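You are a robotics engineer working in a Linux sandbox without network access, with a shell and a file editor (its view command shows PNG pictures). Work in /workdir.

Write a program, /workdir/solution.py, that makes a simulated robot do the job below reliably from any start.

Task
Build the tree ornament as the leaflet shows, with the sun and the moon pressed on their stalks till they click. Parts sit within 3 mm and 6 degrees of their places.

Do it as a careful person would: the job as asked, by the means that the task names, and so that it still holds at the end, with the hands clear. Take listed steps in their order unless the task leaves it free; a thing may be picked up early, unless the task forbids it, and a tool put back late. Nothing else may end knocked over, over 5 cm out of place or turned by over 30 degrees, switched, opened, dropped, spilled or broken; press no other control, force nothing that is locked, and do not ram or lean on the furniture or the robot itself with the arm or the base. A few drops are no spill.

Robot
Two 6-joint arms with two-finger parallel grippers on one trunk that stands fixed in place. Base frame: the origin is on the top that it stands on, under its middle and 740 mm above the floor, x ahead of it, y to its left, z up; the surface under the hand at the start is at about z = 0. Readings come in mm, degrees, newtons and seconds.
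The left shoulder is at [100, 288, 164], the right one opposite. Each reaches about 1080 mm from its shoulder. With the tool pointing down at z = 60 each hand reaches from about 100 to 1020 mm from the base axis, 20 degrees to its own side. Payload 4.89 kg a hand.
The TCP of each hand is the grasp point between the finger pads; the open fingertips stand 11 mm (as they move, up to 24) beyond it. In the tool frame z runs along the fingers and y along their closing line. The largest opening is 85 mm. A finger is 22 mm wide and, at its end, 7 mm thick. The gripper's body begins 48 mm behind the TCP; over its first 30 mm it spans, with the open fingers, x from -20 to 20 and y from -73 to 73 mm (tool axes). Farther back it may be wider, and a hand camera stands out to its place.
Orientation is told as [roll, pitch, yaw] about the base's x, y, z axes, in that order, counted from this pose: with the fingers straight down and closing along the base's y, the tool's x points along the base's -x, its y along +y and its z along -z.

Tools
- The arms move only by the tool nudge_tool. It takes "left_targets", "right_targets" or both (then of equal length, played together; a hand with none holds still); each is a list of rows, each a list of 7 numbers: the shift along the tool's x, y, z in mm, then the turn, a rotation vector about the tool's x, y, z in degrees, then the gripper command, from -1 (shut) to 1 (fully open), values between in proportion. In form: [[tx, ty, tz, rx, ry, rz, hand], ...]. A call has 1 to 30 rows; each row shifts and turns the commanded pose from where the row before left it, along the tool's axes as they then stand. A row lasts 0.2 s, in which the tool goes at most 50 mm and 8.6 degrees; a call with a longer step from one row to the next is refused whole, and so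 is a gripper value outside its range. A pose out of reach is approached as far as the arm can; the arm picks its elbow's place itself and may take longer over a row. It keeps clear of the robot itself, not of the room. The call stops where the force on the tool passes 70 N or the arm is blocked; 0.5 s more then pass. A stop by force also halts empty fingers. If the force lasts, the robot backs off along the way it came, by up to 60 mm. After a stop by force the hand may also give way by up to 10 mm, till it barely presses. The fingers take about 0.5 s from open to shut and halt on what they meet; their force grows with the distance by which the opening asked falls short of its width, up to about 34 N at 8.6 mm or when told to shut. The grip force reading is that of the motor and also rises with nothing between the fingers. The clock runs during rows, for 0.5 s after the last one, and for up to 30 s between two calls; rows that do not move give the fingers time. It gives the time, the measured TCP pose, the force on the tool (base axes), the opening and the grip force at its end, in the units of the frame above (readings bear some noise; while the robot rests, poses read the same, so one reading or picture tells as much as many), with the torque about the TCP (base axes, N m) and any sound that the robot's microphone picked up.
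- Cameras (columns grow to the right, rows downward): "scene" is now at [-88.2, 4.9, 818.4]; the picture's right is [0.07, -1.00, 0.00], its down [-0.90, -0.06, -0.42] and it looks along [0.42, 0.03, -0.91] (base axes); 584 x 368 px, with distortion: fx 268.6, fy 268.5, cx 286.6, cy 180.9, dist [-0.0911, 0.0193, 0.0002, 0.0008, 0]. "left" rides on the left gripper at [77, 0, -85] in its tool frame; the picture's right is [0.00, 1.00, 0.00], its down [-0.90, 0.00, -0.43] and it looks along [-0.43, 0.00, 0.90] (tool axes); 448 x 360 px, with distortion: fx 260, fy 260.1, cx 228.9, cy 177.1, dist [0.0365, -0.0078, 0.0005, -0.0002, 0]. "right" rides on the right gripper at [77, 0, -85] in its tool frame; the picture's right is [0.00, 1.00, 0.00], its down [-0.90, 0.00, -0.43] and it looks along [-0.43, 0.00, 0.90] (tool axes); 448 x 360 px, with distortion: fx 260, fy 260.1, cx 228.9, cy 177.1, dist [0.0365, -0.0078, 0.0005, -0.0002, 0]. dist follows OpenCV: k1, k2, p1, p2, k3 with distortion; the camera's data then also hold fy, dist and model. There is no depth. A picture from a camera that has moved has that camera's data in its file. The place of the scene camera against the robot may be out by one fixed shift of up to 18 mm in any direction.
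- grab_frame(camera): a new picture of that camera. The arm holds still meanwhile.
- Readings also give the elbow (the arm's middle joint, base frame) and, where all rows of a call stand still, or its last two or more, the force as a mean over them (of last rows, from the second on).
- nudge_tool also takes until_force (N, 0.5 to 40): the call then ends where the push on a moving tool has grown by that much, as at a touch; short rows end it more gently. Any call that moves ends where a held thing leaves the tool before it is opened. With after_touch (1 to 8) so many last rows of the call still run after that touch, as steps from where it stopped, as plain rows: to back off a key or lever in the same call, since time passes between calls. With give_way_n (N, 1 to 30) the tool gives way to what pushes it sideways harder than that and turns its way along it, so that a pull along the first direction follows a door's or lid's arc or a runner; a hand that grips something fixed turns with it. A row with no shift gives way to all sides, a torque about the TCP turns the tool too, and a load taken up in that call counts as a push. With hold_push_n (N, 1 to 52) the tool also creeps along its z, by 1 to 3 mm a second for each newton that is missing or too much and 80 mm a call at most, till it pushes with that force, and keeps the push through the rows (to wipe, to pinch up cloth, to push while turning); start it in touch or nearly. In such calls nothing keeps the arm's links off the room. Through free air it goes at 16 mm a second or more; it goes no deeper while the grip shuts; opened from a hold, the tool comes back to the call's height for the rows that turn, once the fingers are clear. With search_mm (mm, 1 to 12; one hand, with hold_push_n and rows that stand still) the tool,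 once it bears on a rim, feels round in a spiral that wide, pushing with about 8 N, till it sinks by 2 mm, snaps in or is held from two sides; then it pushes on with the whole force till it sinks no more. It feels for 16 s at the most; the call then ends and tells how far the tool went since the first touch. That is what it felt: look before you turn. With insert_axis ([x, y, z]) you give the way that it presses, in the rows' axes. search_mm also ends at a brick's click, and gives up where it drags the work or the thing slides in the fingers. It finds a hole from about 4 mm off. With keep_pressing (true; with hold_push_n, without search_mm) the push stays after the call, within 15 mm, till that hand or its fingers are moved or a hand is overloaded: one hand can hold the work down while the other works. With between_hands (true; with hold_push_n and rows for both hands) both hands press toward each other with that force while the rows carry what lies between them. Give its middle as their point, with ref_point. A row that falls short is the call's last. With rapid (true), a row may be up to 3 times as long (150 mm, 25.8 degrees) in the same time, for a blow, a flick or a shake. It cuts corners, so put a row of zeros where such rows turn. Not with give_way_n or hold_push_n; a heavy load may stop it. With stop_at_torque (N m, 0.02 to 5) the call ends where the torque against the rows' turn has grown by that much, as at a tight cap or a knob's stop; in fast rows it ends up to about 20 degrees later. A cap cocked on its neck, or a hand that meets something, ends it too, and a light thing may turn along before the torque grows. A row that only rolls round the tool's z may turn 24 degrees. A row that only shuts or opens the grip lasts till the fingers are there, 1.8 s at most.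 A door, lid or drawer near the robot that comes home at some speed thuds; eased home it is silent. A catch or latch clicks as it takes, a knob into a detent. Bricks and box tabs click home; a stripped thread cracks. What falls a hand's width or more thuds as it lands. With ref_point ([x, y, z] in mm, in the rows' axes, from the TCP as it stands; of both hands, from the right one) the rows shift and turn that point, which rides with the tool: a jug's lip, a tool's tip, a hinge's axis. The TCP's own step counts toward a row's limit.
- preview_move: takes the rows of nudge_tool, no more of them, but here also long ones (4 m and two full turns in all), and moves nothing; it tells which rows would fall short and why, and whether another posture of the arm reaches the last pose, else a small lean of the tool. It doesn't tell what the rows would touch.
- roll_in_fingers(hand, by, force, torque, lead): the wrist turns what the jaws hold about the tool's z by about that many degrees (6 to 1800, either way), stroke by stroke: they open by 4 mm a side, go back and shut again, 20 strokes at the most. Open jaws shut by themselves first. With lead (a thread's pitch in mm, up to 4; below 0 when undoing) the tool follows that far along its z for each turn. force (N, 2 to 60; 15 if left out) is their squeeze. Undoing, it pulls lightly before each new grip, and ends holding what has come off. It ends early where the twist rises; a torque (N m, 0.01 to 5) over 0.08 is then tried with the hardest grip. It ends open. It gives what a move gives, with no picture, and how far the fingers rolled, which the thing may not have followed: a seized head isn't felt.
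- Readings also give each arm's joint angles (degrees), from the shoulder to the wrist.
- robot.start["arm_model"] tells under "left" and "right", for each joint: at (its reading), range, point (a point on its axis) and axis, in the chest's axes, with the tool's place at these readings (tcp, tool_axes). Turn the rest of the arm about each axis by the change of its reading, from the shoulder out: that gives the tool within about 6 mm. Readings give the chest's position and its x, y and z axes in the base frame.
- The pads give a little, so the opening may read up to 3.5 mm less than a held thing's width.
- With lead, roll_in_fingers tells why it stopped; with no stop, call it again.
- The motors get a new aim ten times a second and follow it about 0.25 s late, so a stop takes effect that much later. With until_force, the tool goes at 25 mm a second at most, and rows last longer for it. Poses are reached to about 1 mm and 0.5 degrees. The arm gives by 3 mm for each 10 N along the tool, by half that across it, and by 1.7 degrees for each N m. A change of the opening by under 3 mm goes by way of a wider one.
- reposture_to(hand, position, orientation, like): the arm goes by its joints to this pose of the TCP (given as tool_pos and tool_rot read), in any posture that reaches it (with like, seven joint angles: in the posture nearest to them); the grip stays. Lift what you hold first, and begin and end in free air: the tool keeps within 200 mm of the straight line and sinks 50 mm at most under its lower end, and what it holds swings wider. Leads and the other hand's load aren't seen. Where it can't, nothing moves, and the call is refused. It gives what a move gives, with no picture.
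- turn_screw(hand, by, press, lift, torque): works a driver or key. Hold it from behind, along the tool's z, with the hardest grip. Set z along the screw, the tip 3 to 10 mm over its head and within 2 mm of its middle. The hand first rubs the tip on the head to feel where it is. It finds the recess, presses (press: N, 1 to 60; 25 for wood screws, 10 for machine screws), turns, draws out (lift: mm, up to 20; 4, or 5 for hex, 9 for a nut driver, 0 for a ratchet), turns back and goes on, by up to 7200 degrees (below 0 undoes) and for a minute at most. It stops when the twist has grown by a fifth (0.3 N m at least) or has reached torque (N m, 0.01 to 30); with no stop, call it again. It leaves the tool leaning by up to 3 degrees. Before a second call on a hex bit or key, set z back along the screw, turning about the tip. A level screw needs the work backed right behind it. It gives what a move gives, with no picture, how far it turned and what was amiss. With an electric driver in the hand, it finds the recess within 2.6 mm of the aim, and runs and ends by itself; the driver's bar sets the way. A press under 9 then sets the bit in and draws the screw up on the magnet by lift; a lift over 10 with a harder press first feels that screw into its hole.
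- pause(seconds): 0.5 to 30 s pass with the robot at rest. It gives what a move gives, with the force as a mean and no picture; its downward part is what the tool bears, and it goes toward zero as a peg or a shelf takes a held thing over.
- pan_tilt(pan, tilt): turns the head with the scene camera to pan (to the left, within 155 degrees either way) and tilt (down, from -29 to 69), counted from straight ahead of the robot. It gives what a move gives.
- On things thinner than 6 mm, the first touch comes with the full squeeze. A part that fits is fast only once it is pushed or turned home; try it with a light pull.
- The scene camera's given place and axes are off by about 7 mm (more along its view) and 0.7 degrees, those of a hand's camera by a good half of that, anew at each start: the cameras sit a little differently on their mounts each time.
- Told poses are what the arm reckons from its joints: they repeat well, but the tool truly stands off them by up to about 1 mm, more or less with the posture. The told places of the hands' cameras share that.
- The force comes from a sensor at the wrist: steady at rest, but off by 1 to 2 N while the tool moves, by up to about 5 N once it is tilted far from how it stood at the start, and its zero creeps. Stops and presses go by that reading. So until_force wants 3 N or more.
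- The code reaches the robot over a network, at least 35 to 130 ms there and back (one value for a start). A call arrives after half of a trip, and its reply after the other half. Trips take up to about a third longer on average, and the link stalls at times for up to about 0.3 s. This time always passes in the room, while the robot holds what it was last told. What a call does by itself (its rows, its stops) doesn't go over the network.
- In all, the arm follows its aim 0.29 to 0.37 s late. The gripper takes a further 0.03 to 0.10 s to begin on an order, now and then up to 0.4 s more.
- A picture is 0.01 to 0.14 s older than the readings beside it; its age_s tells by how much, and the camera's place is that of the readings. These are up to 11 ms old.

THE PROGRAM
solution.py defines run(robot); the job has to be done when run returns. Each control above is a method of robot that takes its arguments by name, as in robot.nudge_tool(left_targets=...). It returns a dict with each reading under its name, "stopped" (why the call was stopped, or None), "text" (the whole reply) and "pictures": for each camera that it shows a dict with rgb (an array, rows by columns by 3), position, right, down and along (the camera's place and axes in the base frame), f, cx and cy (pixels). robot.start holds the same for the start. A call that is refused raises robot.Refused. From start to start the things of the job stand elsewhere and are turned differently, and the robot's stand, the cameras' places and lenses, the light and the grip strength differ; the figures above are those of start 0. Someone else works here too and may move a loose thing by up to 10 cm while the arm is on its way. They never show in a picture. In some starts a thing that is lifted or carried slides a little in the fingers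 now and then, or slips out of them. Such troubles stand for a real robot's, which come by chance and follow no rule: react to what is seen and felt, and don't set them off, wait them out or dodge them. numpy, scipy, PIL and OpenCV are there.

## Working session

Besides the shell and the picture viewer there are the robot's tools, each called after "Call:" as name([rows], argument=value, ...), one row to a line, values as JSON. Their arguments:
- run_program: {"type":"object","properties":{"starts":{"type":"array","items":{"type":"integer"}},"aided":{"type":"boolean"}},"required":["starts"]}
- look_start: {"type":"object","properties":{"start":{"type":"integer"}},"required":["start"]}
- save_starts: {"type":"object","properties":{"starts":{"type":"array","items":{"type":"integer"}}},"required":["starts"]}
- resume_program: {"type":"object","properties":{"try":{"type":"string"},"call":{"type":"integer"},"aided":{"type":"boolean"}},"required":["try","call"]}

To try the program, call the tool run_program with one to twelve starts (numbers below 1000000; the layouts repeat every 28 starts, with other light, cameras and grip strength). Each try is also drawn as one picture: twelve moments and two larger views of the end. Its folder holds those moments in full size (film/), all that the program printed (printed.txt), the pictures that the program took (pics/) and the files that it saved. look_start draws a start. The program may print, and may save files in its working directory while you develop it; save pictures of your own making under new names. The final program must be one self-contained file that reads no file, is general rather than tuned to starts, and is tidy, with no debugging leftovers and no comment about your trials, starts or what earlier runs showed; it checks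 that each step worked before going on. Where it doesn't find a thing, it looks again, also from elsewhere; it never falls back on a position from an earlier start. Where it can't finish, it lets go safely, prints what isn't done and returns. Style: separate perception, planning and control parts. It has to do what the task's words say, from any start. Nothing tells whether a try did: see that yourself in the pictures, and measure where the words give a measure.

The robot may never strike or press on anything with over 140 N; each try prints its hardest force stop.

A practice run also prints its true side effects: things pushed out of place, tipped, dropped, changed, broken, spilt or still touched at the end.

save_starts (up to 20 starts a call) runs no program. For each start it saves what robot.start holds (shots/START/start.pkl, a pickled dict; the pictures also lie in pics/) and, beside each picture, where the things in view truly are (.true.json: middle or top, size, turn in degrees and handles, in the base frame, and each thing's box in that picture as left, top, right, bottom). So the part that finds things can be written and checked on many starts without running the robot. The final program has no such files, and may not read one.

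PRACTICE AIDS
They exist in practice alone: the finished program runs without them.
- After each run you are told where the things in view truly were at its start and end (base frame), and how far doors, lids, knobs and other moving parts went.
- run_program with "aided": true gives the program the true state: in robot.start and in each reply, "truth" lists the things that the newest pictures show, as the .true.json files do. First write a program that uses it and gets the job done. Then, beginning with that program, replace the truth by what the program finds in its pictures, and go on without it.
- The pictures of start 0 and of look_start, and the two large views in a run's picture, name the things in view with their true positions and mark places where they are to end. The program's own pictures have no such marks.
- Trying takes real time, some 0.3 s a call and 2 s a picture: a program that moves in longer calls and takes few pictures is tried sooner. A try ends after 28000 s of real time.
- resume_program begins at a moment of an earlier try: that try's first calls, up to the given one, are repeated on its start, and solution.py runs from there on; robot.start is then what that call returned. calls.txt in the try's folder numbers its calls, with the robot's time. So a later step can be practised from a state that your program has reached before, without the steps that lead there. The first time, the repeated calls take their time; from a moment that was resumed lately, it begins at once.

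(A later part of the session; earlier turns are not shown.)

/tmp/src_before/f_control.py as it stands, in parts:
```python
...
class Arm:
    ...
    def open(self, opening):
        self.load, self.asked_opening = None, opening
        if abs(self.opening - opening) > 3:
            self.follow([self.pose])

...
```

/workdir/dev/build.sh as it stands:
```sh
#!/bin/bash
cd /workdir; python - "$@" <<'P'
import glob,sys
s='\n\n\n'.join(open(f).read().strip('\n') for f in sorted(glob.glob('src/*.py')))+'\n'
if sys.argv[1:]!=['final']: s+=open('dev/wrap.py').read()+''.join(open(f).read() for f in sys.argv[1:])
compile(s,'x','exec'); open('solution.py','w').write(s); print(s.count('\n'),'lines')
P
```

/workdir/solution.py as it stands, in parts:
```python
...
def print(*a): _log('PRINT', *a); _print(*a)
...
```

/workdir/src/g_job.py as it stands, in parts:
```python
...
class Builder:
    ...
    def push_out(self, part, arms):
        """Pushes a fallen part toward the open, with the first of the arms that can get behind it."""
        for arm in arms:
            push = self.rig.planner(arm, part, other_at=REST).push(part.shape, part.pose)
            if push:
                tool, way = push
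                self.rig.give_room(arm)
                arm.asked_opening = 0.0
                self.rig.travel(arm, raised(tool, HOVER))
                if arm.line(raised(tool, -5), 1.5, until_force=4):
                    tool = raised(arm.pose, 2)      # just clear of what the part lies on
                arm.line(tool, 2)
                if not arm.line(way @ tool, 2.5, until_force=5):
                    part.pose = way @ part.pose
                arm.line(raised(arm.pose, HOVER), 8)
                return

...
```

```bash
cd /workdir && grep -E "push_out.line|SEEN teal|PRINT|GRASP|FIT (Base|BASE)|SPOT (Base|BASE)" runs/037_start138/log.txt | cut -c1-190 | head -50; dev/build.sh dev/x_lay.py
```

```text
3 503s SPOT Base 1 [245.  30.   0.]
6 510s SPOT Base 2 [238.  15.   0.]
15 524s FIT Base [2, 3, 4, 5] agree 0.45 moved [-12.    3.2  -0.5] [0.1 0.1 0. ] mount [ 7.1 -6.5 -2.7] [0.7 0.3 0.2]
15 524s PRINT Trying again: the ornament base is not where it was expected.
18 530s SPOT Base 6 [245.  30.   0.]
21 537s SPOT Base 7 [238.  15.   0.]
30 550s FIT Base [7, 8, 9, 10] agree 0.46 moved [-12.3   1.4   0. ] [ 0.  -0.   0.1] mount [ 8.  -6.2 -4.9] [0.6 0.3 0.1]
30 550s PRINT Trying again: the ornament base is not where it was expected.
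33 556s SPOT Base 11 [245.  30.   0.]
36 563s SPOT Base 12 [240.  15.   0.]
45 576s FIT Base [12, 13, 14, 15] agree 0.87 moved [-5.   4.5  0.2] [ 0.  -0.1  0.1] mount [ 3.6 -0.3  0.3] [ 0.2  0.1 -0. ]
49 586s SPOT Base 16 [240.  22.   0.]
58 599s FIT Base [16, 17, 18, 19] agree 0.92 moved [1.1 0.2 0.1] [0.  0.1 0.2] mount [-0.8 -2.1 -7.8] [ 0.1 -0.2 -0.2]
68 625s SPOT Base 22 [235.  20.   0.]
71 633s SPOT Base 23 [235.  20.   0.]
80 646s FIT Base [23, 24, 25, 26] agree 0.93 moved [-1.1 -0.2  0.5] [-0.  -0.  -0.3] mount [ 3.8  0.2 -0.1] [0.2 0.  0.1]
84 656s SPOT Base 27 [240.  22.   0.]
93 668s FIT Base [27, 28, 29, 30] agree 0.90 moved [1.2 0.5 0.2] [-0.   0.   0.4] mount [-0.5 -1.9 -8.4] [ 0.1 -0.3 -0.3]
118 730s SEEN teal resin half [185.  -56.1  43.6] tilt 89.6 ERR [-0.  -1.1  0.6] ttilt 90
120 746s r pick.push_out.line [ 193.9 -109.3   80.9] F [ 0.8 -1.1  1.3] op 0.0 23.9  stopped in row 15 TOUCH
121 746s r pick.push_out.line [ 193.9 -109.3   83. ] F [ 0.7 -1.3  0.9] op 0.0 24.3  
122 752s r pick.push_out.line [148.1 -64.4  83.9] F [ 1.3 -1.5  1.1] op 0.0 24.0  
123 754s r pick.push_out.line [148.2 -64.6 111.7] F [ 0.6 -1.2  0.5] op 0.0 24.0  
123 754s PRINT Trying again: no hand can get at the teal resin half.
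149 819s SEEN teal resin half [185.1 -56.1  43.6] tilt 89.7 ERR [ 0.1 -1.1  0.6] ttilt 90
151 834s r pick.push_out.line [ 193.9 -108.    74.7] F [-0.2 -1.   1. ] op 0.0 20.8  stopped in row 18 TOUCH
152 834s r pick.push_out.line [ 193.6 -108.1   77.1] F [ 0.5 -1.4  0.5] op 0.0 20.3  
153 840s r pick.push_out.line [150.1 -61.6  75.8] F [ 1.2 -1.5  0.9] op 0.0 20.7  
154 842s r pick.push_out.line [150.2 -61.6 103.3] F [ 0.9 -1.   0.5] op 0.0 20.8  
154 842s PRINT Trying again: no hand can get at the teal resin half.
180 903s SEEN teal resin half [185.  -55.7  43.5] tilt 89.4 ERR [ 0.  -0.7  0.5] ttilt 90
182 922s r pick.push_out.line [ 193.6 -108.2   65.9] F [ 1.1 -1.1  1.4] op 0.0 22.6  stopped in row 23 TOUCH
183 923s r pick.push_out.line [ 193.6 -108.2   67.6] F [ 1.  -0.6  1.1] op 0.0 22.5  
184 929s r pick.push_out.line [148.5 -64.3  68.8] F [ 1.  -1.3  1. ] op 0.0 23.0  
185 930s r pick.push_out.line [148.4 -64.5  96. ] F [ 1.1 -0.8  0.7] op 0.0 22.9  
185 930s PRINT Trying again: no hand can get at the teal resin half.
210 987s SEEN teal resin half [184.1 -39.   43.8] tilt 89.6 ERR [1.1 0.  0.8] ttilt 90
210 987s GRASP 56.0 True tool in part [20.  0. 21.] z [-10.   0.   0.] y [ -0. -10.  -0.] tilt 0.6181735211940665
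216 999s GRASP 6.0 False tool in part [-0.   4.3 90.9] z [-0.  -1.7 -9.8] y [10. -0. -0.] tilt 2.0000000032818894
223 1016s SEEN teal resin half [293.6  -1.1 369. ] tilt 11.6 ERR [-0.4 -0.1  0. ] ttilt 12
223 1016s GRASP 6.0 False tool in part [-0.   4.3 90.9] z [-0.  -1.7 -9.8] y [10. -0. -0.] tilt 1.7672878671866945
239 1049s SEEN teal resin half [358.  -53.8 380.7] tilt 10.3 ERR [ 1.  -0.8  0.7] ttilt 10
242 1061s FIT Base [67] agree 0.94 moved [-1.1 -0.5  0.2] [ 0.  -0.  -0.3]
252 1081s SEEN teal resin half [208.5  19.9  80.8] tilt 0.1 ERR [ 0.5 -0.1  0.8] ttilt 0
258 1091s GRASP 6.0 False tool in part [  0.    0.  117.8] z [ -0.  -0. -10.] y [10. -0.  0.] tilt 0.700999985921942
266 1106s FIT Base [72] agree 0.95 moved [-0.1 -0.1 -0.4] [ 0. -0. -0.]
282 1138s GRASP 6.0 False tool in part [  0.   -0.  117.8] z [  0.  -0. -10.] y [10. -0.  0.] tilt 0.5109964283604606
290 1152s FIT Base [77] agree 0.98 moved [ 0.1 -0.1  0.1] [ 0. -0. -0.]
1860 lines
```

Call:
run_program(starts=[121,128,130,136,139,146], aided=true)

```text
start 121: the program ran to its end; ended at 1053 s after 450 calls; force stops 0; side effects: none; picture: runs/038_start121/film.png
truly, at the start (base frame, mm): tall wooden tree half middle [335.0, 230.0, 66.0], turned -90.0 degrees; green resin tree half middle [335.0, -190.0, 72.0], turned -90.0 degrees; short wooden tree half middle [145.0, 230.0, 53.0], turned -90.0 degrees; teal resin tree half middle [145.0, -190.0, 54.0], turned -90.0 degrees; tall wooden tree half middle [240.0, 230.0, 66.0], turned -90.0 degrees; green resin tree half middle [240.0, -190.0, 72.0], turned -90.0 degrees; long walnut stalk middle [195.0, -275.0, 86.0], turned -90.0 degrees; short walnut stalk middle [195.0, 315.0, 66.0], turned -90.0 degrees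; orange sun ball middle [99.0, 144.0, 31.0], turned -8.0 degrees; white moon ball middle [376.0, -259.0, 27.0], turned 20.0 degrees; ornament leaflet middle [524.0, 12.0, 133.0], turned -89.0 degrees; red t-shirt middle [518.0, 427.0, 31.0], its own corners (two of the hem, then the upper outer ends) [[595.0, 434.0, 1.0], [523.0, 424.0, 1.0], [467.0, 528.0, 1.0], [572.0, 352.0, 1.0]], the middle of its top edge [433.0, 451.0, 5.0], 20% lying open; blue ornament base middle [237.0, 20.0, 28.0], turned -90.0 degrees; ornament parts board middle [235.0, 20.0, 15.0], turned -90.0 degrees
truly, at the end (base frame, mm): tall wooden tree half middle [218.0, 115.0, 77.0], turned -90.0 degrees; green resin tree half middle [218.0, -75.0, 98.0], turned 0.0 degrees; short wooden tree half middle [209.0, 20.0, 64.0], turned -90.0 degrees; teal resin tree half middle [241.0, 40.0, 43.0], turned 63.0 degrees; tall wooden tree half middle [218.0, -75.0, 77.0], turned -90.0 degrees; green resin tree half middle [218.0, 115.0, 98.0], turned 0.0 degrees; long walnut stalk middle [277.0, 68.0, 97.0], turned -30.0 degrees; short walnut stalk middle [277.0, -28.0, 77.0], turned -150.0 degrees; orange sun ball middle [277.0, 68.0, 178.0], turned 7.0 degrees; white moon ball middle [277.0, -28.0, 133.0], turned 66.0 degrees; red t-shirt middle [518.0, 427.0, 31.0], its own corners (two of the hem, then the upper outer ends) [[595.0, 434.0, 1.0], [523.0, 424.0, 1.0], [467.0, 528.0, 1.0], [572.0, 352.0, 1.0]], the middle of its top edge [433.0, 451.0, 5.0], 20% lying open
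Trying again: no hand can get at the teal resin half.
Trying again: no hand can get at the teal resin half.
Trying again: no hand can get at the teal resin half.
Trying again: no hand can get at the teal resin half.
Trying again: no hand can get at the teal resin half.
Trying again: no hand can get at the teal resin half.
Trying again: no hand can get at the teal resin half.
Trying again: no hand can get at the teal resin half.
FAILED the teal resin half could not be seated
Trying again: no hand can get at the left resin half.

start 128: the program ran to its end; ended at 1047 s after 472 calls; force stops 0; side effects: none; picture: runs/038_start128/film.png
truly, at the start (base frame, mm): tall wooden tree half middle [335.0, 180.0, 66.0], turned -90.0 degrees; green resin tree half middle [335.0, -240.0, 72.0], turned -90.0 degrees; short wooden tree half middle [145.0, 180.0, 53.0], turned -90.0 degrees; teal resin tree half middle [145.0, -240.0, 54.0], turned -90.0 degrees; tall wooden tree half middle [240.0, 180.0, 66.0], turned -90.0 degrees; green resin tree half middle [240.0, -240.0, 72.0], turned -90.0 degrees; long walnut stalk middle [195.0, -325.0, 86.0], turned -90.0 degrees; short walnut stalk middle [195.0, 265.0, 66.0], turned -90.0 degrees; orange sun ball middle [101.0, -12.0, 31.0], turned 139.0 degrees; white moon ball middle [91.0, 164.0, 27.0], turned -148.0 degrees; ornament leaflet middle [521.0, -6.0, 133.0], turned -88.0 degrees; red t-shirt middle [518.0, 377.0, 31.0], its own corners (two of the hem, then the upper outer ends) [[595.0, 384.0, 1.0], [523.0, 374.0, 1.0], [467.0, 478.0, 1.0], [572.0, 302.0, 1.0]], the middle of its top edge [433.0, 401.0, 5.0], 20% lying open; blue ornament base middle [237.0, -30.0, 28.0], turned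 -90.0 degrees; ornament parts board middle [235.0, -30.0, 15.0], turned -90.0 degrees
truly, at the end (base frame, mm): tall wooden tree half middle [217.0, 65.0, 77.0], turned -90.0 degrees; green resin tree half middle [217.0, -125.0, 98.0], turned 0.0 degrees; short wooden tree half middle [208.0, -30.0, 64.0], turned -90.0 degrees; teal resin tree half middle [208.0, -30.0, 80.0], turned 0.0 degrees; tall wooden tree half middle [217.0, -125.0, 77.0], turned -90.0 degrees; green resin tree half middle [217.0, 64.0, 98.0], turned 0.0 degrees; long walnut stalk middle [277.0, 18.0, 97.0], turned -31.0 degrees; short walnut stalk middle [277.0, -78.0, 77.0], turned -146.0 degrees; orange sun ball middle [277.0, 18.0, 178.0], turned 123.0 degrees; white moon ball middle [276.0, -78.0, 133.0], turned -148.0 degrees; red t-shirt middle [518.0, 377.0, 31.0], its own corners (two of the hem, then the upper outer ends) [[595.0, 384.0, 1.0], [523.0, 374.0, 1.0], [467.0, 478.0, 1.0], [572.0, 302.0, 1.0]], the middle of its top edge [433.0, 401.0, 5.0], 20% lying open
Trying again: no hand can get at the teal resin half.
Trying again: no hand can get at the teal resin half.
Trying again: the fingers did not shut on the teal resin half.
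Trying again: the teal resin half has to be taken another way.
Trying again: the short stalk was leaning.

start 130: the program ran to its end; ended at 859 s after 418 calls; force stops 0; side effects: none; picture: runs/038_start130/film.png
truly, at the start (base frame, mm): tall wooden tree half middle [385.0, 230.0, 66.0], turned -90.0 degrees; green resin tree half middle [385.0, -190.0, 72.0], turned -90.0 degrees; short wooden tree half middle [195.0, 230.0, 53.0], turned -90.0 degrees; teal resin tree half middle [195.0, -190.0, 54.0], turned -90.0 degrees; tall wooden tree half middle [290.0, 230.0, 66.0], turned -90.0 degrees; green resin tree half middle [290.0, -190.0, 72.0], turned -90.0 degrees; long walnut stalk middle [245.0, -275.0, 86.0], turned -90.0 degrees; short walnut stalk middle [245.0, 315.0, 66.0], turned -90.0 degrees; orange sun ball middle [402.0, 59.0, 31.0], turned -60.0 degrees; white moon ball middle [101.0, 189.0, 13.0], turned -38.0 degrees; ornament leaflet middle [563.0, 54.0, 133.0], turned -85.0 degrees; red t-shirt middle [568.0, 427.0, 31.0], its own corners (two of the hem, then the upper outer ends) [[645.0, 434.0, 1.0], [573.0, 424.0, 1.0], [517.0, 528.0, 1.0], [622.0, 352.0, 1.0]], the middle of its top edge [483.0, 451.0, 5.0], 20% lying open; blue ornament base middle [287.0, 20.0, 28.0], turned -90.0 degrees; ornament parts board middle [285.0, 20.0, 15.0], turned -90.0 degrees
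truly, at the end (base frame, mm): tall wooden tree half middle [267.0, 115.0, 77.0], turned -90.0 degrees; green resin tree half middle [267.0, -75.0, 98.0], turned 0.0 degrees; short wooden tree half middle [258.0, 20.0, 64.0], turned -90.0 degrees; teal resin tree half middle [258.0, 20.0, 80.0], turned 180.0 degrees; tall wooden tree half middle [267.0, -75.0, 77.0], turned -90.0 degrees; green resin tree half middle [268.0, 115.0, 98.0], turned 0.0 degrees; long walnut stalk middle [327.0, 68.0, 97.0], turned -59.0 degrees; short walnut stalk middle [327.0, -28.0, 77.0], turned -150.0 degrees; orange sun ball middle [327.0, 68.0, 178.0], turned -60.0 degrees; white moon ball middle [327.0, -28.0, 133.0], turned -39.0 degrees; red t-shirt middle [568.0, 427.0, 31.0], its own corners (two of the hem, then the upper outer ends) [[645.0, 434.0, 1.0], [573.0, 424.0, 1.0], [517.0, 528.0, 1.0], [622.0, 352.0, 1.0]], the middle of its top edge [483.0, 451.0, 5.0], 20% lying open; ornament leaflet middle [563.0, 54.0, 133.0], turned -85.0 degrees
Trying again: no hand can get at the teal resin half.

start 136: the program ran to its end; ended at 1031 s after 426 calls; force stops 0; side effects: none; picture: runs/038_start136/film.png
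truly, at the start (base frame, mm): tall wooden tree half middle [435.0, 180.0, 66.0], turned -90.0 degrees; green resin tree half middle [435.0, -240.0, 72.0], turned -90.0 degrees; short wooden tree half middle [245.0, 180.0, 53.0], turned -90.0 degrees; teal resin tree half middle [245.0, -240.0, 54.0], turned -90.0 degrees; tall wooden tree half middle [340.0, 180.0, 66.0], turned -90.0 degrees; green resin tree half middle [340.0, -240.0, 72.0], turned -90.0 degrees; long walnut stalk middle [295.0, -325.0, 86.0], turned -90.0 degrees; short walnut stalk middle [295.0, 265.0, 66.0], turned -90.0 degrees; orange sun ball middle [152.0, -223.0, 17.0], turned 23.0 degrees; white moon ball middle [246.0, -350.0, 27.0], turned -87.0 degrees; ornament leaflet middle [619.0, -20.0, 133.0], turned -94.0 degrees; red t-shirt middle [618.0, 377.0, 31.0], its own corners (two of the hem, then the upper outer ends) [[695.0, 384.0, 1.0], [623.0, 374.0, 1.0], [567.0, 478.0, 1.0], [672.0, 302.0, 1.0]], the middle of its top edge [533.0, 401.0, 5.0], 20% lying open; blue ornament base middle [337.0, -30.0, 28.0], turned -90.0 degrees; ornament parts board middle [335.0, -30.0, 15.0], turned -90.0 degrees
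truly, at the end (base frame, mm): tall wooden tree half middle [318.0, 65.0, 77.0], turned -90.0 degrees; green resin tree half middle [317.0, -125.0, 98.0], turned 0.0 degrees; short wooden tree half middle [309.0, -30.0, 64.0], turned -90.0 degrees; teal resin tree half middle [353.0, -11.0, 43.0], turned -96.0 degrees; tall wooden tree half middle [317.0, -125.0, 77.0], turned -90.0 degrees; green resin tree half middle [318.0, 66.0, 98.0], turned 0.0 degrees; long walnut stalk middle [377.0, 18.0, 97.0], turned -33.0 degrees; short walnut stalk middle [377.0, -78.0, 77.0], turned -120.0 degrees; orange sun ball middle [377.0, 18.0, 178.0], turned 23.0 degrees; white moon ball middle [377.0, -78.0, 133.0], turned -42.0 degrees; red t-shirt middle [618.0, 377.0, 31.0], its own corners (two of the hem, then the upper outer ends) [[695.0, 384.0, 1.0], [623.0, 374.0, 1.0], [567.0, 478.0, 1.0], [672.0, 302.0, 1.0]], the middle of its top edge [533.0, 401.0, 5.0], 20% lying open
Trying again: no hand can get at the teal resin half.
Trying again: no hand can get at the teal resin half.
Trying again: no hand can get at the teal resin half.
Trying again: no hand can get at the teal resin half.
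Trying again: no hand can get at the teal resin half.
Trying again: no hand can get at the teal resin half.
Trying again: no hand can get at the teal resin half.
Trying again: no hand can get at the teal resin half.
FAILED the teal resin half could not be seated
Trying again: no hand can get at the left resin half.

start 139: the program ran to its end; ended at 1186 s after 532 calls; force stops 0; side effects: none; picture: runs/038_start139/film.png
truly, at the start (base frame, mm): tall wooden tree half middle [385.0, 180.0, 66.0], turned -90.0 degrees; green resin tree half middle [385.0, -240.0, 72.0], turned -90.0 degrees; short wooden tree half middle [195.0, 180.0, 53.0], turned -90.0 degrees; teal resin tree half middle [195.0, -240.0, 54.0], turned -90.0 degrees; tall wooden tree half middle [290.0, 180.0, 66.0], turned -90.0 degrees; green resin tree half middle [290.0, -240.0, 72.0], turned -90.0 degrees; long walnut stalk middle [245.0, -325.0, 86.0], turned -90.0 degrees; short walnut stalk middle [245.0, 265.0, 66.0], turned -90.0 degrees; orange sun ball middle [199.0, 251.0, 31.0], turned 84.0 degrees; white moon ball middle [111.0, 221.0, 13.0], turned -106.0 degrees; ornament leaflet middle [568.0, -59.0, 133.0], turned -91.0 degrees; red t-shirt middle [568.0, 377.0, 31.0], its own corners (two of the hem, then the upper outer ends) [[645.0, 384.0, 1.0], [573.0, 374.0, 1.0], [517.0, 478.0, 1.0], [622.0, 302.0, 1.0]], the middle of its top edge [483.0, 401.0, 5.0], 20% lying open; blue ornament base middle [287.0, -30.0, 28.0], turned -90.0 degrees; ornament parts board middle [285.0, -30.0, 15.0], turned -90.0 degrees
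truly, at the end (base frame, mm): tall wooden tree half middle [268.0, 65.0, 77.0], turned -90.0 degrees; green resin tree half middle [267.0, -125.0, 98.0], turned 0.0 degrees; short wooden tree half middle [259.0, -30.0, 64.0], turned -90.0 degrees; teal resin tree half middle [259.0, -30.0, 80.0], turned 180.0 degrees; tall wooden tree half middle [267.0, -125.0, 77.0], turned -90.0 degrees; green resin tree half middle [268.0, 65.0, 98.0], turned -180.0 degrees; long walnut stalk middle [327.0, 18.0, 97.0], turned -30.0 degrees; short walnut stalk middle [327.0, -78.0, 77.0], turned -120.0 degrees; orange sun ball middle [327.0, 18.0, 178.0], turned 54.0 degrees; white moon ball middle [327.0, -78.0, 133.0], turned -87.0 degrees; red t-shirt middle [568.0, 377.0, 31.0], its own corners (two of the hem, then the upper outer ends) [[645.0, 384.0, 1.0], [573.0, 374.0, 1.0], [517.0, 478.0, 1.0], [622.0, 302.0, 1.0]], the middle of its top edge [483.0, 401.0, 5.0], 20% lying open; ornament leaflet middle [568.0, -59.0, 133.0], turned -91.0 degrees
Trying again: the moon is no longer where it was.
Trying again: no hand can get at the teal resin half.
Trying again: no hand can get at the teal resin half.
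Trying again: the teal resin half has to be taken another way.
Trying again: the right hand cannot take over the left resin half.

start 146: the program ran to its end; ended at 1071 s after 479 calls; force stops 0; side effects: none; picture: runs/038_start146/film.png
truly, at the start (base frame, mm): tall wooden tree half middle [385.0, 180.0, 66.0], turned -90.0 degrees; green resin tree half middle [385.0, -240.0, 72.0], turned -90.0 degrees; short wooden tree half middle [195.0, 180.0, 53.0], turned -90.0 degrees; teal resin tree half middle [195.0, -240.0, 54.0], turned -90.0 degrees; tall wooden tree half middle [290.0, 180.0, 66.0], turned -90.0 degrees; green resin tree half middle [290.0, -240.0, 72.0], turned -90.0 degrees; long walnut stalk middle [245.0, -325.0, 86.0], turned -90.0 degrees; short walnut stalk middle [245.0, 265.0, 66.0], turned -90.0 degrees; orange sun ball middle [83.0, 77.0, 17.0], turned 95.0 degrees; white moon ball middle [404.0, 87.0, 27.0], turned 18.0 degrees; ornament leaflet middle [554.0, -65.0, 133.0], turned -87.0 degrees; red t-shirt middle [568.0, 377.0, 31.0], its own corners (two of the hem, then the upper outer ends) [[645.0, 384.0, 1.0], [573.0, 374.0, 1.0], [517.0, 478.0, 1.0], [622.0, 302.0, 1.0]], the middle of its top edge [483.0, 401.0, 5.0], 20% lying open; blue ornament base middle [287.0, -30.0, 28.0], turned -90.0 degrees; ornament parts board middle [285.0, -30.0, 15.0], turned -90.0 degrees
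truly, at the end (base frame, mm): tall wooden tree half middle [266.0, 65.0, 77.0], turned -90.0 degrees; green resin tree half middle [266.0, -126.0, 98.0], turned 0.0 degrees; short wooden tree half middle [258.0, -30.0, 64.0], turned -90.0 degrees; teal resin tree half middle [258.0, -30.0, 80.0], turned 0.0 degrees; tall wooden tree half middle [267.0, -125.0, 77.0], turned -90.0 degrees; green resin tree half middle [266.0, 65.0, 98.0], turned 0.0 degrees; long walnut stalk middle [327.0, 18.0, 97.0], turned -30.0 degrees; short walnut stalk middle [327.0, -78.0, 77.0], turned -115.0 degrees; orange sun ball middle [327.0, 18.0, 178.0], turned 126.0 degrees; white moon ball middle [327.0, -78.0, 133.0], turned 3.0 degrees; red t-shirt middle [568.0, 377.0, 31.0], its own corners (two of the hem, then the upper outer ends) [[645.0, 384.0, 1.0], [573.0, 374.0, 1.0], [517.0, 478.0, 1.0], [622.0, 302.0, 1.0]], the middle of its top edge [483.0, 401.0, 5.0], 20% lying open; ornament leaflet middle [554.0, -65.0, 133.0], turned -87.0 degrees
Trying again: no hand can get at the teal resin half.
Trying again: no hand can get at the teal resin half.
Trying again: the right hand cannot take over the teal resin half.
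Trying again: no hand can get at the left resin half.
```

```bash
cd /workdir && cp solution_final_b.py solution.py; for s in 121 128 130 136 139 146; do echo "== $s"; grep -E "push_out.(line|travel)|SEEN (teal|left resin)|FAILED|DROP" runs/038_start$s/log.txt | awk '/DROP/{f=1} f' | sed -e 's/pick.push_out.line/P/' -e 's/pick.push_out.travel/T/' -e 's/ERR.*//' -e 's/op 0.0 [0-9.]*//' -e 's/stopped in row/@/' -e 's/resin half//' | cut -d' ' -f3- | cut -c1-80 | awk '/ T /{t=$0; n=0; next} / P /{n++; if(n==1) print t; if(n==2||n==4) next} {print}' | uniq | head -34; done; grep -h "lower_and_release.line" runs/03[4-8]*/log.txt | cut -d' ' -f3- | sed -e 's/set_down.lower_and_release.line//' | cut -c1-170 | head -20
```

```text
== 121
DROP teal 
SEEN teal  [245.2  35.6  43.8] tilt 89.4 
l T [298.3  -1.4  97.5] F [1.3 0.  1.1]   
l P [298.4  -1.6  64.8] F [0.9 1.  1. ]   
l P [292.4  21.2  69.7] F [0.9 0.3 0.1]   @ 12 TOUCH
SEEN teal  [242.5  38.   44. ] tilt 89.6 
l T [297.3   3.3  97.7] F [0.9 0.7 0. ]   
l P [297.4   3.2  65.4] F [1.3 0.5 0.5]   
l P [288.9  33.7  70.6] F [0.7 0.4 0. ]   
SEEN teal  [240.3  40.7  43.5] tilt 89.0 
SEEN teal  [240.   41.   43.4] tilt 88.9 
SEEN teal  [240.1  40.8  43.2] tilt 89.1 
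SEEN teal  [240.3  40.9  43.5] tilt 90.0 
SEEN teal  [240.3  41.   43.3] tilt 89.1 
SEEN teal  [240.5  40.6  43.7] tilt 88.9 
PRINT FAILED the teal  could not be seated
SEEN left  [ 239.  -189.5   71.2] tilt 0.4 
DROP left 
SEEN left  [294.5 -57.8  43.2] tilt 89.6 
r T [245.8 -63.5  96.3] F [0.6 1.3 1.7]   
r P [246.1 -63.5  64.7] F [0.7 1.1 2.1]   @ 22 TOUCH
r P [260.4 -62.9  67.2] F [0.  1.2 1.5]   @ 8 TOUCH
SEEN left  [298.3 -58.8  42.7] tilt 89.8 
SEEN left  [297.3   3.8 386.2] tilt 11.4 
SEEN left  [333.7  54.6 379.5] tilt 0.4 
SEEN left  [217.2 115.9  98. ] tilt 0.6 
== 128
DROP teal 
SEEN teal  [280.8 -45.4  42.8] tilt 90.0 
r T [304.7 -81.2  98.1] F [1.2 1.1 0.8]   
r P [304.  -80.7  65.6] F [0.9 0.9 0.9]   @ 23 TOUCH
r P [301.4 -71.   67.7] F [1.3 1.6 1.1]   @ 7 TOUCH
SEEN teal  [279.3 -43.4  42.9] tilt 90.4 
r T [309.9 -75.6  96.7] F [0.9 1.3 1.5]   
r P [310.6 -75.5  64.3] F [0.8 1.5 3.3]   
r P [295.1 -48.   68.2] F [0.8 0.9 1. ]   
SEEN teal  [270.8 -25.4  42.5] tilt 89.9 
SEEN teal  [269.8 -25.7  42.9] tilt 90.4 
SEEN teal  [ 322.5 -451.6    2.6] tilt 89.3 
SEEN teal  [327.3  -4.  429.9] tilt 0.8 
SEEN teal  [355.9  24.7 380.6] tilt 30.6 
SEEN teal  [207.6 -31.2  80.5] tilt 0.9 
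SEEN left  [ 240.1 -240.6   71.5] tilt 0.5 
DROP left 
SEEN left  [ 292.4 -123.5   42.4] tilt 90.1 
SEEN left  [298.    0.7 388.3] tilt 11.9 
SEEN left  [331.3  41.  378.8] tilt 0.4 
SEEN left  [216.7  62.5  97.9] tilt 0.2 
== 130
DROP teal 
SEEN teal  [318.9 137.4  43. ] tilt 90.4 
l T [298.7 110.8  96.1] F [ 0.2  0.8 -0.2]   
l P [298.2 110.3  64.8] F [0.3 0.7 0.4]   @ 22 TOUCH
l P [309.4 116.7  67.4] F [0.  0.8 0.1]   @ 7 TOUCH
SEEN teal  [323.1 140.1  43.4] tilt 90.4 
SEEN teal  [291.8   2.3 370.2] tilt 0.7 
SEEN teal  [344.9 -40.7 381.4] tilt 30.5 
SEEN teal  [258.6  20.3  80.8] tilt 0.2 
SEEN left  [ 290.  -190.1   71.7] tilt 0.3 
DROP left 
SEEN left  [342.1 -71.4  43.3] tilt 90.1 
SEEN left  [286.6  -6.2 386.7] tilt 11.8 
SEEN left  [330.9  39.5 380.2] tilt 0.2 
SEEN left  [267.9 115.6  98.1] tilt 0.7 
== 136
DROP teal 
SEEN teal  [368.7 -22.2  43.7] tilt 90.2 
r T [422.  -43.8  97.3] F [-1.7  1.4  0.9]   
r P [422.4 -43.9  65.1] F [-2.   1.5  0.6]   
r P [397.9 -21.1  68.3] F [-1.5  1.6  0.9]   
SEEN teal  [352.4 -10.6  43.6] tilt 89.8 
SEEN teal  [352.6 -10.8  43.8] tilt 89.7 
SEEN teal  [352.7 -11.   43.7] tilt 89.9 
SEEN teal  [352.5 -11.   43.7] tilt 90.1 
SEEN teal  [352.6 -11.   43.5] tilt 90.2 
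SEEN teal  [352.2 -10.9  43.5] tilt 90.2 
SEEN teal  [352.5 -10.8  43.7] tilt 89.9 
PRINT FAILED the teal  could not be seated
SEEN left  [ 339.5 -239.4   71.7] tilt 0.4 
DROP left 
SEEN left  [359.5  89.3  43. ] tilt 90.1 
l T [345.4  52.4  96.1] F [-0.5 -2.9  1.1]   
l P [345.9  52.4  64.9] F [-0.2 -3.7  1.8]   @ 22 TOUCH
l P [363.8  62.9  67. ] F [-0.2 -4.2  1.1]   @ 11 TOUCH
SEEN left  [369.6  97.8  43.2] tilt 90.1 
SEEN left  [327.3  -2.8 449.4] tilt 2.1 
SEEN left  [314.3 -32.3 378. ] tilt 0.6 
SEEN left  [317.2  66.   97. ] tilt 0.2 
== 139
DROP teal 
SEEN teal  [301.1  92.5  44.1] tilt 90.8 
l T [297.5  53.5  97.6] F [-1.  -0.7 -0.8]   
l P [297.8  53.5  65.2] F [-1.1 -1.3  1.5]   
l P [311.4  66.3  69.8] F [-1.4 -0.9 -0.2]   @ 11 TOUCH
SEEN teal  [306.6  97.1  44.1] tilt 90.7 
l T [296.7  55.8  97. ] F [-0.8 -0.5 -0.5]   
l P [296.7  55.3  65.3] F [ 0.6 -1.1  2.5]   
l P [317.   76.5  69.8] F [-0.9 -0.9 -0.4]   @ 14 TOUCH
SEEN teal  [311.6 103.9  44.2] tilt 90.7 
SEEN teal  [291.9   0.8 369.7] tilt 0.7 
SEEN teal  [301.7 -49.3 381. ] tilt 10.2 
SEEN teal  [ 195.5 -320.6   35.5] tilt 106.5 
SEEN teal  [292.4  -3.1 373. ] tilt 2.8 
SEEN teal  [346.9  65.6 376.6] tilt 27.7 
SEEN teal  [259.  -29.8  82.1] tilt 0.1 
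SEEN left  [ 290.7 -240.2   71.4] tilt 0.4 
DROP left 
SEEN left  [295.2  96.4  44.2] tilt 90.2 
SEEN left  [289.5   1.3 386.7] tilt 0.9 
SEEN left  [375.1 389.6   4.1] tilt 89.9 
SEEN left  [332.1   2.3 446. ] tilt 0.2 
SEEN left  [316.4 -33.6 381.6] tilt 20.5 
SEEN left  [268.6  65.1  97.4] tilt 1.0 
== 146
DROP teal 
SEEN teal  [303.6  82.2  45. ] tilt 90.2 
l T [303.3  35.9  98.1] F [ 1.2 -1.1 -1.8]   
l P [303.8  36.   64.4] F [-0.1 -0.6  2.1]   
l P [335.9  91.9  71.6] F [ 0.9 -1.  -1.9]   
SEEN teal  [305.4  84.8  44.2] tilt 90.5 
l T [293.4  47.8  97.3] F [ 1.1 -0.5 -1.4]   
l P [294.9  48.6  65.1] F [ 1.4 -1.  -1.1]   
l P [309.3  62.9  69.9] F [ 1.  -0.9 -1.4]   @ 11 TOUCH
SEEN teal  [311.1  90.2  44.4] tilt 90.5 
SEEN teal  [174.1 -30.5  18.8] tilt 90.0 
SEEN teal  [331.9  -2.4 430.4] tilt 1.2 
SEEN teal  [316.8  13.2 379.3] tilt 0.3 
SEEN teal  [258.  -30.9  81.9] tilt 0.8 
SEEN left  [ 289.9 -240.6   71.7] tilt 0.5 
DROP left 
SEEN left  [ 339.7 -106.5   43.4] tilt 89.8 
r T [ 298.1 -129.    96.7] F [-0.2  1.3  2.7]   
r P [ 298.  -128.8   65. ] F [-1.6  1.   4.9]   
r P [ 362.  -129.4   69.1] F [-1.5  1.1  2.2]   
SEEN left  [376.2 -87.6  30.7] tilt 97.2 
SEEN left  [291.6  -3.2 385.9] tilt 1.3 
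SEEN left  [314.5  37.5 375. ] tilt 0.2 
SEEN left  [266.2  63.6  98.6] tilt 0.3 
r  [ 240.  -173.4  127.3] F [ 1.3 -1.8  3.3] op 6.0 23.3 left resin half [ 239.9 -189.4   72.9] tilt 0.1 ERR [-0.1 -0.4  0.9] ttilt 0 stopped in row 16 TOUCH
r  [328.6 362.8  29.1] F [-0.6  0.8  0.7] op 43.6 43.5 right resin half [325.5 388.8  10.1] tilt 90.1 ERR [ 0.5  2.8 -1.9] ttilt 90 stopped in row 20 TOUCH
r clear_hands.lower_and_release.line [328.2 -37.5 106.1] F [-0.7  0.4  1. ] op 36.7 31.5 teal resin half [326.7 -38.8  75.5] tilt 37.1 ERR [ 0.7  0.2 -1.5] ttilt 28 stopp
r  [ 338.6 -225.   138.3] F [-1.6  1.   1.5] op 6.1 30.6 left resin half [ 338.3 -240.    83.9] tilt 0.3 ERR [ 0.3  1.  -0.1] ttilt 0 stopped in row 14 TOUCH
r  [ 195.6 -240.9  117. ] F [ 0.5 -0.3  1.3] op 6.0 27.2 teal resin half [ 195.5 -240.2   67.5] tilt 0.2 ERR [0.5 0.8 1.5] ttilt 0 stopped in row 13 TOUCH
l  [425.1 415.5  25.9] F [ 0.9 -0.1  1.9] op 37.1 32.0 teal resin half [422.3 390.7   7.8] tilt 89.9 ERR [-0.7 -0.3 -0.2] ttilt 90 stopped in row 20 TOUCH
r  [174.7  -3.6  41.1] F [-0.1 -0.4  2.7] op 36.9 27.7 teal resin half [174.6 -31.2  19.5] tilt 89.7 ERR [ 0.6  0.8 -3.5] ttilt 90 
l  [248.7  11.7  64.2] F [-1.   0.1  1.2] op 37.2 38.2 sun [260.1  17.7  59.5] tilt 62.7 ERR [-0.9 -0.3  0.5] ttilt 61 
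l  [252.   12.3  67.1] F [-0.7 -0.1  0.8] op 37.2 37.9 sun [260.   16.1  60.6] tilt 31.2 ERR [-2.  -0.9  0.6] ttilt 36 
l  [407.3  69.6  44.7] F [ 0.  -0.4 -0.6] op 37.2 39.0 sun [406.   67.1  32.2] tilt 89.7 ERR [-1.  -0.9 -1.8] ttilt 52 
l  [403.2  69.   44.3] F [-0.2 -0.3  0.3] op 37.2 38.1 sun [403.3  70.8  32.2] tilt 89.9 ERR [-1.7  2.8 -0.8] ttilt 53 stopped in row 16 TOUCH
l  [180.1 -34.1  42.8] F [ 0.1 -0.2  0.4] op 37.2 38.6 sun [169.  -30.8  34.6] tilt 28.7 ERR [0.  0.2 2.6] ttilt 119 stopped in row 16 TOUCH
r  [245.3  24.6  63.9] F [-2.6 -0.1 -1.3] op 36.3 38.5 sun [258.9  16.9  59.2] tilt 10.5 ERR [-0.1 -0.1  1.2] ttilt 6 
r clear_hands.lower_and_release.line [238.3 -31.4  60.2] F [0.8 0.3 0.6] op 56.0 43.8 teal resin half [263.2 -30.7  40.7] tilt 90.2 ERR [ 0.2  0.3 -2.3] ttilt 90 stopped 
r  [ 386.3 -189.7  144.4] F [ 0.9 -0.2  0.5] op 5.9 38.7 right resin half [ 386.3 -189.9   84.1] tilt 0.2 ERR [-0.7  0.1  0.1] ttilt 0 stops so far: 1, the hardest at 93 
l  [225.1   2.7  40.2] F [-0.2 -0.7  2.1] op 43.5 31.8 left resin half [225.2 -29.6  19.4] tilt 89.8 ERR [-0.8  2.4 -1.6] ttilt 91 stopped in row 20 TOUCH
l  [178.1  -5.5  44.9] F [-0.3 -0.9  0.7] op 37.2 27.6 teal resin half [174.9 -29.8  25.7] tilt 90.1 ERR [-0.1 -0.8 -1.3] ttilt 90 stopped in row 20 TOUCH
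l  [174.7   3.4  40.3] F [-0.1 -0.7  0.4] op 43.6 27.7 left resin half [174.8 -28.9  19.7] tilt 90.0 ERR [-0.2  1.1 -2.3] ttilt 90 stopped in row 20 TOUCH
l  [175.9  -7.3  44.4] F [ 0.9 -0.9  0.2] op 37.2 37.9 teal resin half [172.8 -31.5  25.1] tilt 89.9 ERR [-0.2  0.5  0.1] ttilt 82 stopped in row 20 TOUCH
r  [ 322.5 -478.2   25.8] F [-1.   1.1  0.1] op 36.7 43.8 teal resin half [ 322.6 -451.8    3.3] tilt 89.9 ERR [-0.4 -1.8 -1.7] ttilt 90 
```

```bash
cd /workdir && export OMP_NUM_THREADS=1 && sed -i 's/arm.line(raised(tool, -5), 1.5, until_force=4)/arm.line(raised(tool, -7), 1.5, until_force=4)/' src/g_job.py && awk 'length>120{print FILENAME": "FNR}' src/*.py; dev/build.sh final && cp solution.py /tmp/cand.py && cp solution_final_b.py solution.py && python - <<'P'
import ast,re,collections
s=open('/tmp/cand.py').read(); t=ast.parse(s)
names=set()
for n in ast.walk(t):
    if isinstance(n,(ast.FunctionDef,ast.ClassDef)): names.add(n.name)
    elif isinstance(n,ast.Name) and isinstance(n.ctx,ast.Store): names.add(n.id)
    elif isinstance(n,ast.Attribute) and isinstance(n.ctx,ast.Store): names.add(n.attr)
    elif isinstance(n,ast.alias): names.add(n.asname or n.name)
c=collections.Counter(re.findall(r'\w+',s))
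print('once:',[n for n in names if c[n]<2])
for f in ast.walk(t):
    if isinstance(f,ast.FunctionDef):
        st={n.id for n in ast.walk(f) if isinstance(n,ast.Name) and isinstance(n.ctx,ast.Store)}|{a.arg for a in f.args.args}
        ld={n.id for n in ast.walk(f) if isinstance(n,ast.Name) and isinstance(n.ctx,ast.Load)}
        if st-ld-{'_','self'}: print(f.name,st-ld)
print([l for l in s.split('\n') if re.search(r'open\(|truth|TODO|trial|start \d|debug',l)])
P
cat dev/mocks.sh; timeout 560 dev/mocks.sh 0 - 2 10 | tail -20
```

```text
1774 lines
once: []
outline {'self', 'eye'}
outline {'self', 'eye'}
outline {'self', 'eye'}
grasps {'self', 'pose'}
sightlines {'self', 'pose'}
[]
#!/bin/bash
# mocks.sh jitter drop starts...
export OMP_NUM_THREADS=1 OPENBLAS_NUM_THREADS=1
j=$1; d=$2; shift; shift; a=("$@"); h=$(( (${#a[@]}+1)/2 ))
python dev/mock.py $j $d ${a[@]:0:$h} > /tmp/a.txt & python dev/mock.py $j $d ${a[@]:$h} > /tmp/b.txt; wait; cat /tmp/a.txt /tmp/b.txt | sed 's/Not done.*//; s/Trying again: //g; s/the [a-z ]* slipped out of the fingers.//; s/Giving up.*/FAIL/; s/the [a-z]* has to be taken another way.//g; s/ [sl]s:[lr]12>12//' | cut -c1-300
2 sim 529 cpu 37 pics 78 ss:l3I>48 ss:r20I>21 
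10 sim 499 cpu 37 pics 76 mm:r65>24 mm:r26I>45 
```

```bash
cd /workdir && cat src/b_kit.py | sed -n 225,391p
```

```text
        points, tangents = ring(self.radius * np.sqrt(1 - share), 60)
        facing = turn_onto(Z, eye)
        return apply(facing, points) + share * eye, apply(facing, tangents)

    def grasps(self, pose):
        """Deep grasps from straight above, and a random choice of others for tight places."""
        deepest = self.flat - 4.5
        low, high = (0, -35, -65, -4, 4), (360, 35, 65, 4, deepest)
        yaw, roll, lean, aside, reach = CHANCE.uniform(low, high, (12000, 5)).T
        others = turn(Z, yaw) @ turn(X, roll) @ turn(Y, 180 + lean) @ shift(np.outer(aside, X) + np.outer(reach, Z))
        grasps = np.vstack([leaning(range(0, 360, 10), (0,)) @ shift(deepest * Z), others])
        yield self.width, shift(place(pose)) @ grasps[np.abs(grasps[:, :3, 1] @ z_axis(pose)) < 0.6]


TALL_TIERS = np.array([(12, 18), (33, 18), (21.5, 49), (27.8, 49), (15.7, 78.3), (21.3, 78.3)])
SHORT_TIERS = np.array([(12, 18), (28, 18), (18.3, 37.6), (23.5, 37.6), (13.3, 56), (18.2, 56)])
RESIN_FOOT = [(3.3, 3), (4.8, 0), (12, 0)]
TALL_WOOD = Half(WALNUT, [(12, 0), *(TALL_TIERS + (0, HOLE_DEPTH)), (16.2, 104), (3.3, 104), (3.3, 63)],
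                 grip_height=72, depth=HOLE_DEPTH)
SHORT_WOOD = Half(WALNUT, [(12, 0), *(SHORT_TIERS + (0, HOLE_DEPTH)), (13.8, 78), (3.3, 78), (3.3, 48)],
                  grip_height=47, depth=HOLE_DEPTH)
GREEN_RESIN = Half(GREEN, [(3.3, 48.5), *RESIN_FOOT, *TALL_TIERS, (3.6, 115)], grip_height=93, depth=89)
TEAL_RESIN = Half(TEAL, [(3.3, 33.8), *RESIN_FOOT, *SHORT_TIERS, (3.2, 80)], grip_height=66.5, depth=63)
LONG_STALK, SHORT_STALK = Stalk(144), Stalk(104)
SUN, MOON = Ball(ORANGE, 19, 16), Ball(WHITE, 14, 12)


@dataclass(eq=False)
class Thing:
    name: str
    shape: Shape
    pose: np.ndarray = None     # None while its place is unknown

    def solids(self):
        return [] if self.pose is None else [solid.at(self.pose) for solid in self.shape.solids]


@dataclass(eq=False)
class Part(Thing):
    seat: np.ndarray = None     # where it belongs, in the frame of the ornament's base
    holder: np.ndarray = None   # where it comes from, in the frame of the board
    stalk: Thing = None         # what a ball is pressed on
    stands_in: Thing = None     # the board till it is taken, the base once it is seated
    last_place: np.ndarray = None       # where a search for it begins
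    clicked: bool = False

    def is_loose_ball(self):
        return isinstance(self.shape, Ball) and not self.clicked

    def lies_flat(self):
        return not isinstance(self.shape, Ball) and np.ptp(apply(self.pose, self.shape.patch)[:, 2]) < 45


def parts_in_order():
    """The parts in the order of the leaflet's steps."""
    def planted(name, shape, hole, holder):
        return Part(name, shape, seat=shift((*hole, BASE_TOP - HOLE_DEPTH)), holder=shift((*holder, BOARD_TOP)))

    def pinned(name, shape, stalk):
        return Part(name, shape, seat=stalk.seat @ shift((stalk.shape.shoulder + shape.flat) * Z), stalk=stalk)

    def crossed(name, shape, wood, holder):
        seat = wood.seat @ shift(HOLE_DEPTH * Z) @ turn(Z, 90)
        return Part(name, shape, seat=seat, holder=shift((*holder, BOARD_TOP)))

    long = planted("long stalk", LONG_STALK, SUN_HOLE, (-40, -295))
    short = planted("short stalk", SHORT_STALK, MOON_HOLE, (-40, 295))
    middle = planted("short wooden half", SHORT_WOOD, SHORT_SLOT, (-90, 210))
    right = planted("right wooden half", TALL_WOOD, RIGHT_SLOT, (5, 210))
    left = planted("left wooden half", TALL_WOOD, LEFT_SLOT, (100, 210))
    return [short, long, pinned("moon", MOON, short), pinned("sun", SUN, long), middle, right, left,
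            crossed("teal resin half", TEAL_RESIN, middle, (-90, -210)),
            crossed("left resin half", GREEN_RESIN, left, (5, -210)),
            crossed("right resin half", GREEN_RESIN, right, (100, -210))]


def table_grid(spacing):
    return np.mgrid[-150:800:spacing, -650:650:spacing, 0:1].reshape(3, -1).T


class World:
    """What is known about the things on the table."""
    TABLE = block((-2000, -2000, -100), (2000, 2000, 0))
    # In the board's frame: where parts can lie; the wall, a margin before it at the forearms' height, and the
    # corner where other things are kept; places where a ball can be set down, and where a long part can;
    # places to look round for a lost part.
    WORK_AREA = block((-420, -530, -50), (410, 580, 150))
    OUT_OF_BOUNDS = [block((415, -2000, 0), (1000, 2000, 2000)), block((375, -2000, 300), (415, 2000, 2000)),
                     block((200, 320, 0), (415, 1000, 110))]
    SPARE_SPOTS = [(-25, 48, 0), (-25, -48, 0), (-115, 0, 0), (120, 100, 0), (120, -100, 0)]
    SPARE_STRIPS = [(-110, 0, BOARD_TOP), (110, 0, BOARD_TOP), (90, 420, 0), (90, -420, 0)]
    SEARCH_SPOTS = [(0, 190, 0), (0, -190, 0), (-170, 0, 0), (170, 0, 0), (60, 380, 0), (60, -380, 0)]

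    def __init__(self):
        self.board = Thing("parts board", Board())
        self.base = Thing("ornament base", Base())
        self.leaflet = Thing("leaflet", Leaflet())
        self.parts = parts_in_order()
        for part in self.parts:
            part.stands_in = None if part.holder is None else self.board

    def move(self, thing, pose):
        """Gives a thing a new pose. The parts that stand in it go along."""
        for part in self.parts:
            if part.stands_in is thing:
                part.pose = pose @ (part.holder if thing is self.board else inv(thing.pose) @ part.pose)
        thing.pose = pose

    def holder(self, part):
        return self.board.pose @ part.holder

    def seat(self, part):
        """Where a part belongs. A ball's seat follows the lean of its stalk."""
        seat = self.base.pose @ part.seat
        if part.stalk is None:
            return seat
        on_stalk = part.stalk.pose @ inv(part.stalk.seat) @ part.seat
        return raised(on_stalk, place(seat - on_stalk)[2])

    def sits(self, part):
        """Whether a part, as last measured, is in its seat."""
        seat = self.base.pose @ part.seat
        offset = apply(part.pose - seat, [part.shape.middle])[0]
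        if isinstance(part.shape, Ball):
            return part.clicked and norm(offset) < 4.5
        return norm(offset[:2]) < 3.5 and offset[2] < 3 and angle_between(z_axis(part.pose), z_axis(seat)) < 6

    def solids(self, *without):
        things = [thing for thing in (self.board, self.base, self.leaflet, *self.parts) if thing not in without]
        fixtures = [part.shape.holder.at(part.holder) for part in self.parts if part.holder is not None]
        solids = [self.TABLE, *(solid for thing in things for solid in thing.solids())]
        if self.board.pose is not None:
            solids += [solid.at(self.board.pose) for solid in fixtures + self.OUT_OF_BOUNDS]
        return solids

    def surface(self, spacing):
        """A grid of points on the surfaces where a part can lie."""
        grid = table_grid(spacing)
        grid[:, 2] = self.ground(grid)
        inside = self.WORK_AREA.at(self.board.pose).distance(grid) == 0
        return grid[inside & (norm(grid, axis=1) > MAST_FOOT)]

    def stands_true(self, part):
        """Whether a part stands upright. A ball does if it lies as low as only its flat allows."""
        height = place(part.pose)[2] - self.ground(place(part.pose))
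        return z_axis(part.pose) @ Z > 0.98 and (part.stalk is None or height < place(part.shape.lying)[2])

    def spare_spots(self):
        spots = apply(self.board.pose, self.SPARE_SPOTS)
        return np.c_[spots[:, :2], self.ground(spots)]

    def resting_places(self, part):
        """Where a long part can be left: in its holder, or else flat or aslant just over a spare strip."""
        yield self.holder(part)
        strips = self.board.pose @ shift(self.SPARE_STRIPS)[:, None] @ turn(Z, (90, 270))
        for slant in (0, 45):
            yield strips @ shift((-part.shape.middle[2], 0, 15)) @ turn(Y, -slant) @ part.shape.lying

    def ground(self, points):
        """The height of the surface under each point."""
        heights = np.zeros(np.shape(points)[:-1])
        for solid in self.board.solids() + self.base.solids():
            over = np.all(np.abs(solid.local(points)[..., :2]) < solid.half[:2], axis=-1)
            heights = np.maximum(heights, over * (place(solid.pose)[2] + solid.half[2]))
        return heights
```

```bash
cd /workdir && dev/build.sh final && cp solution.py solution_final_c.py && rm -rf src_v30 && cp -r src src_v30 && grep -c "_log\|_REC" solution.py
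```

```text
1774 lines
0
```

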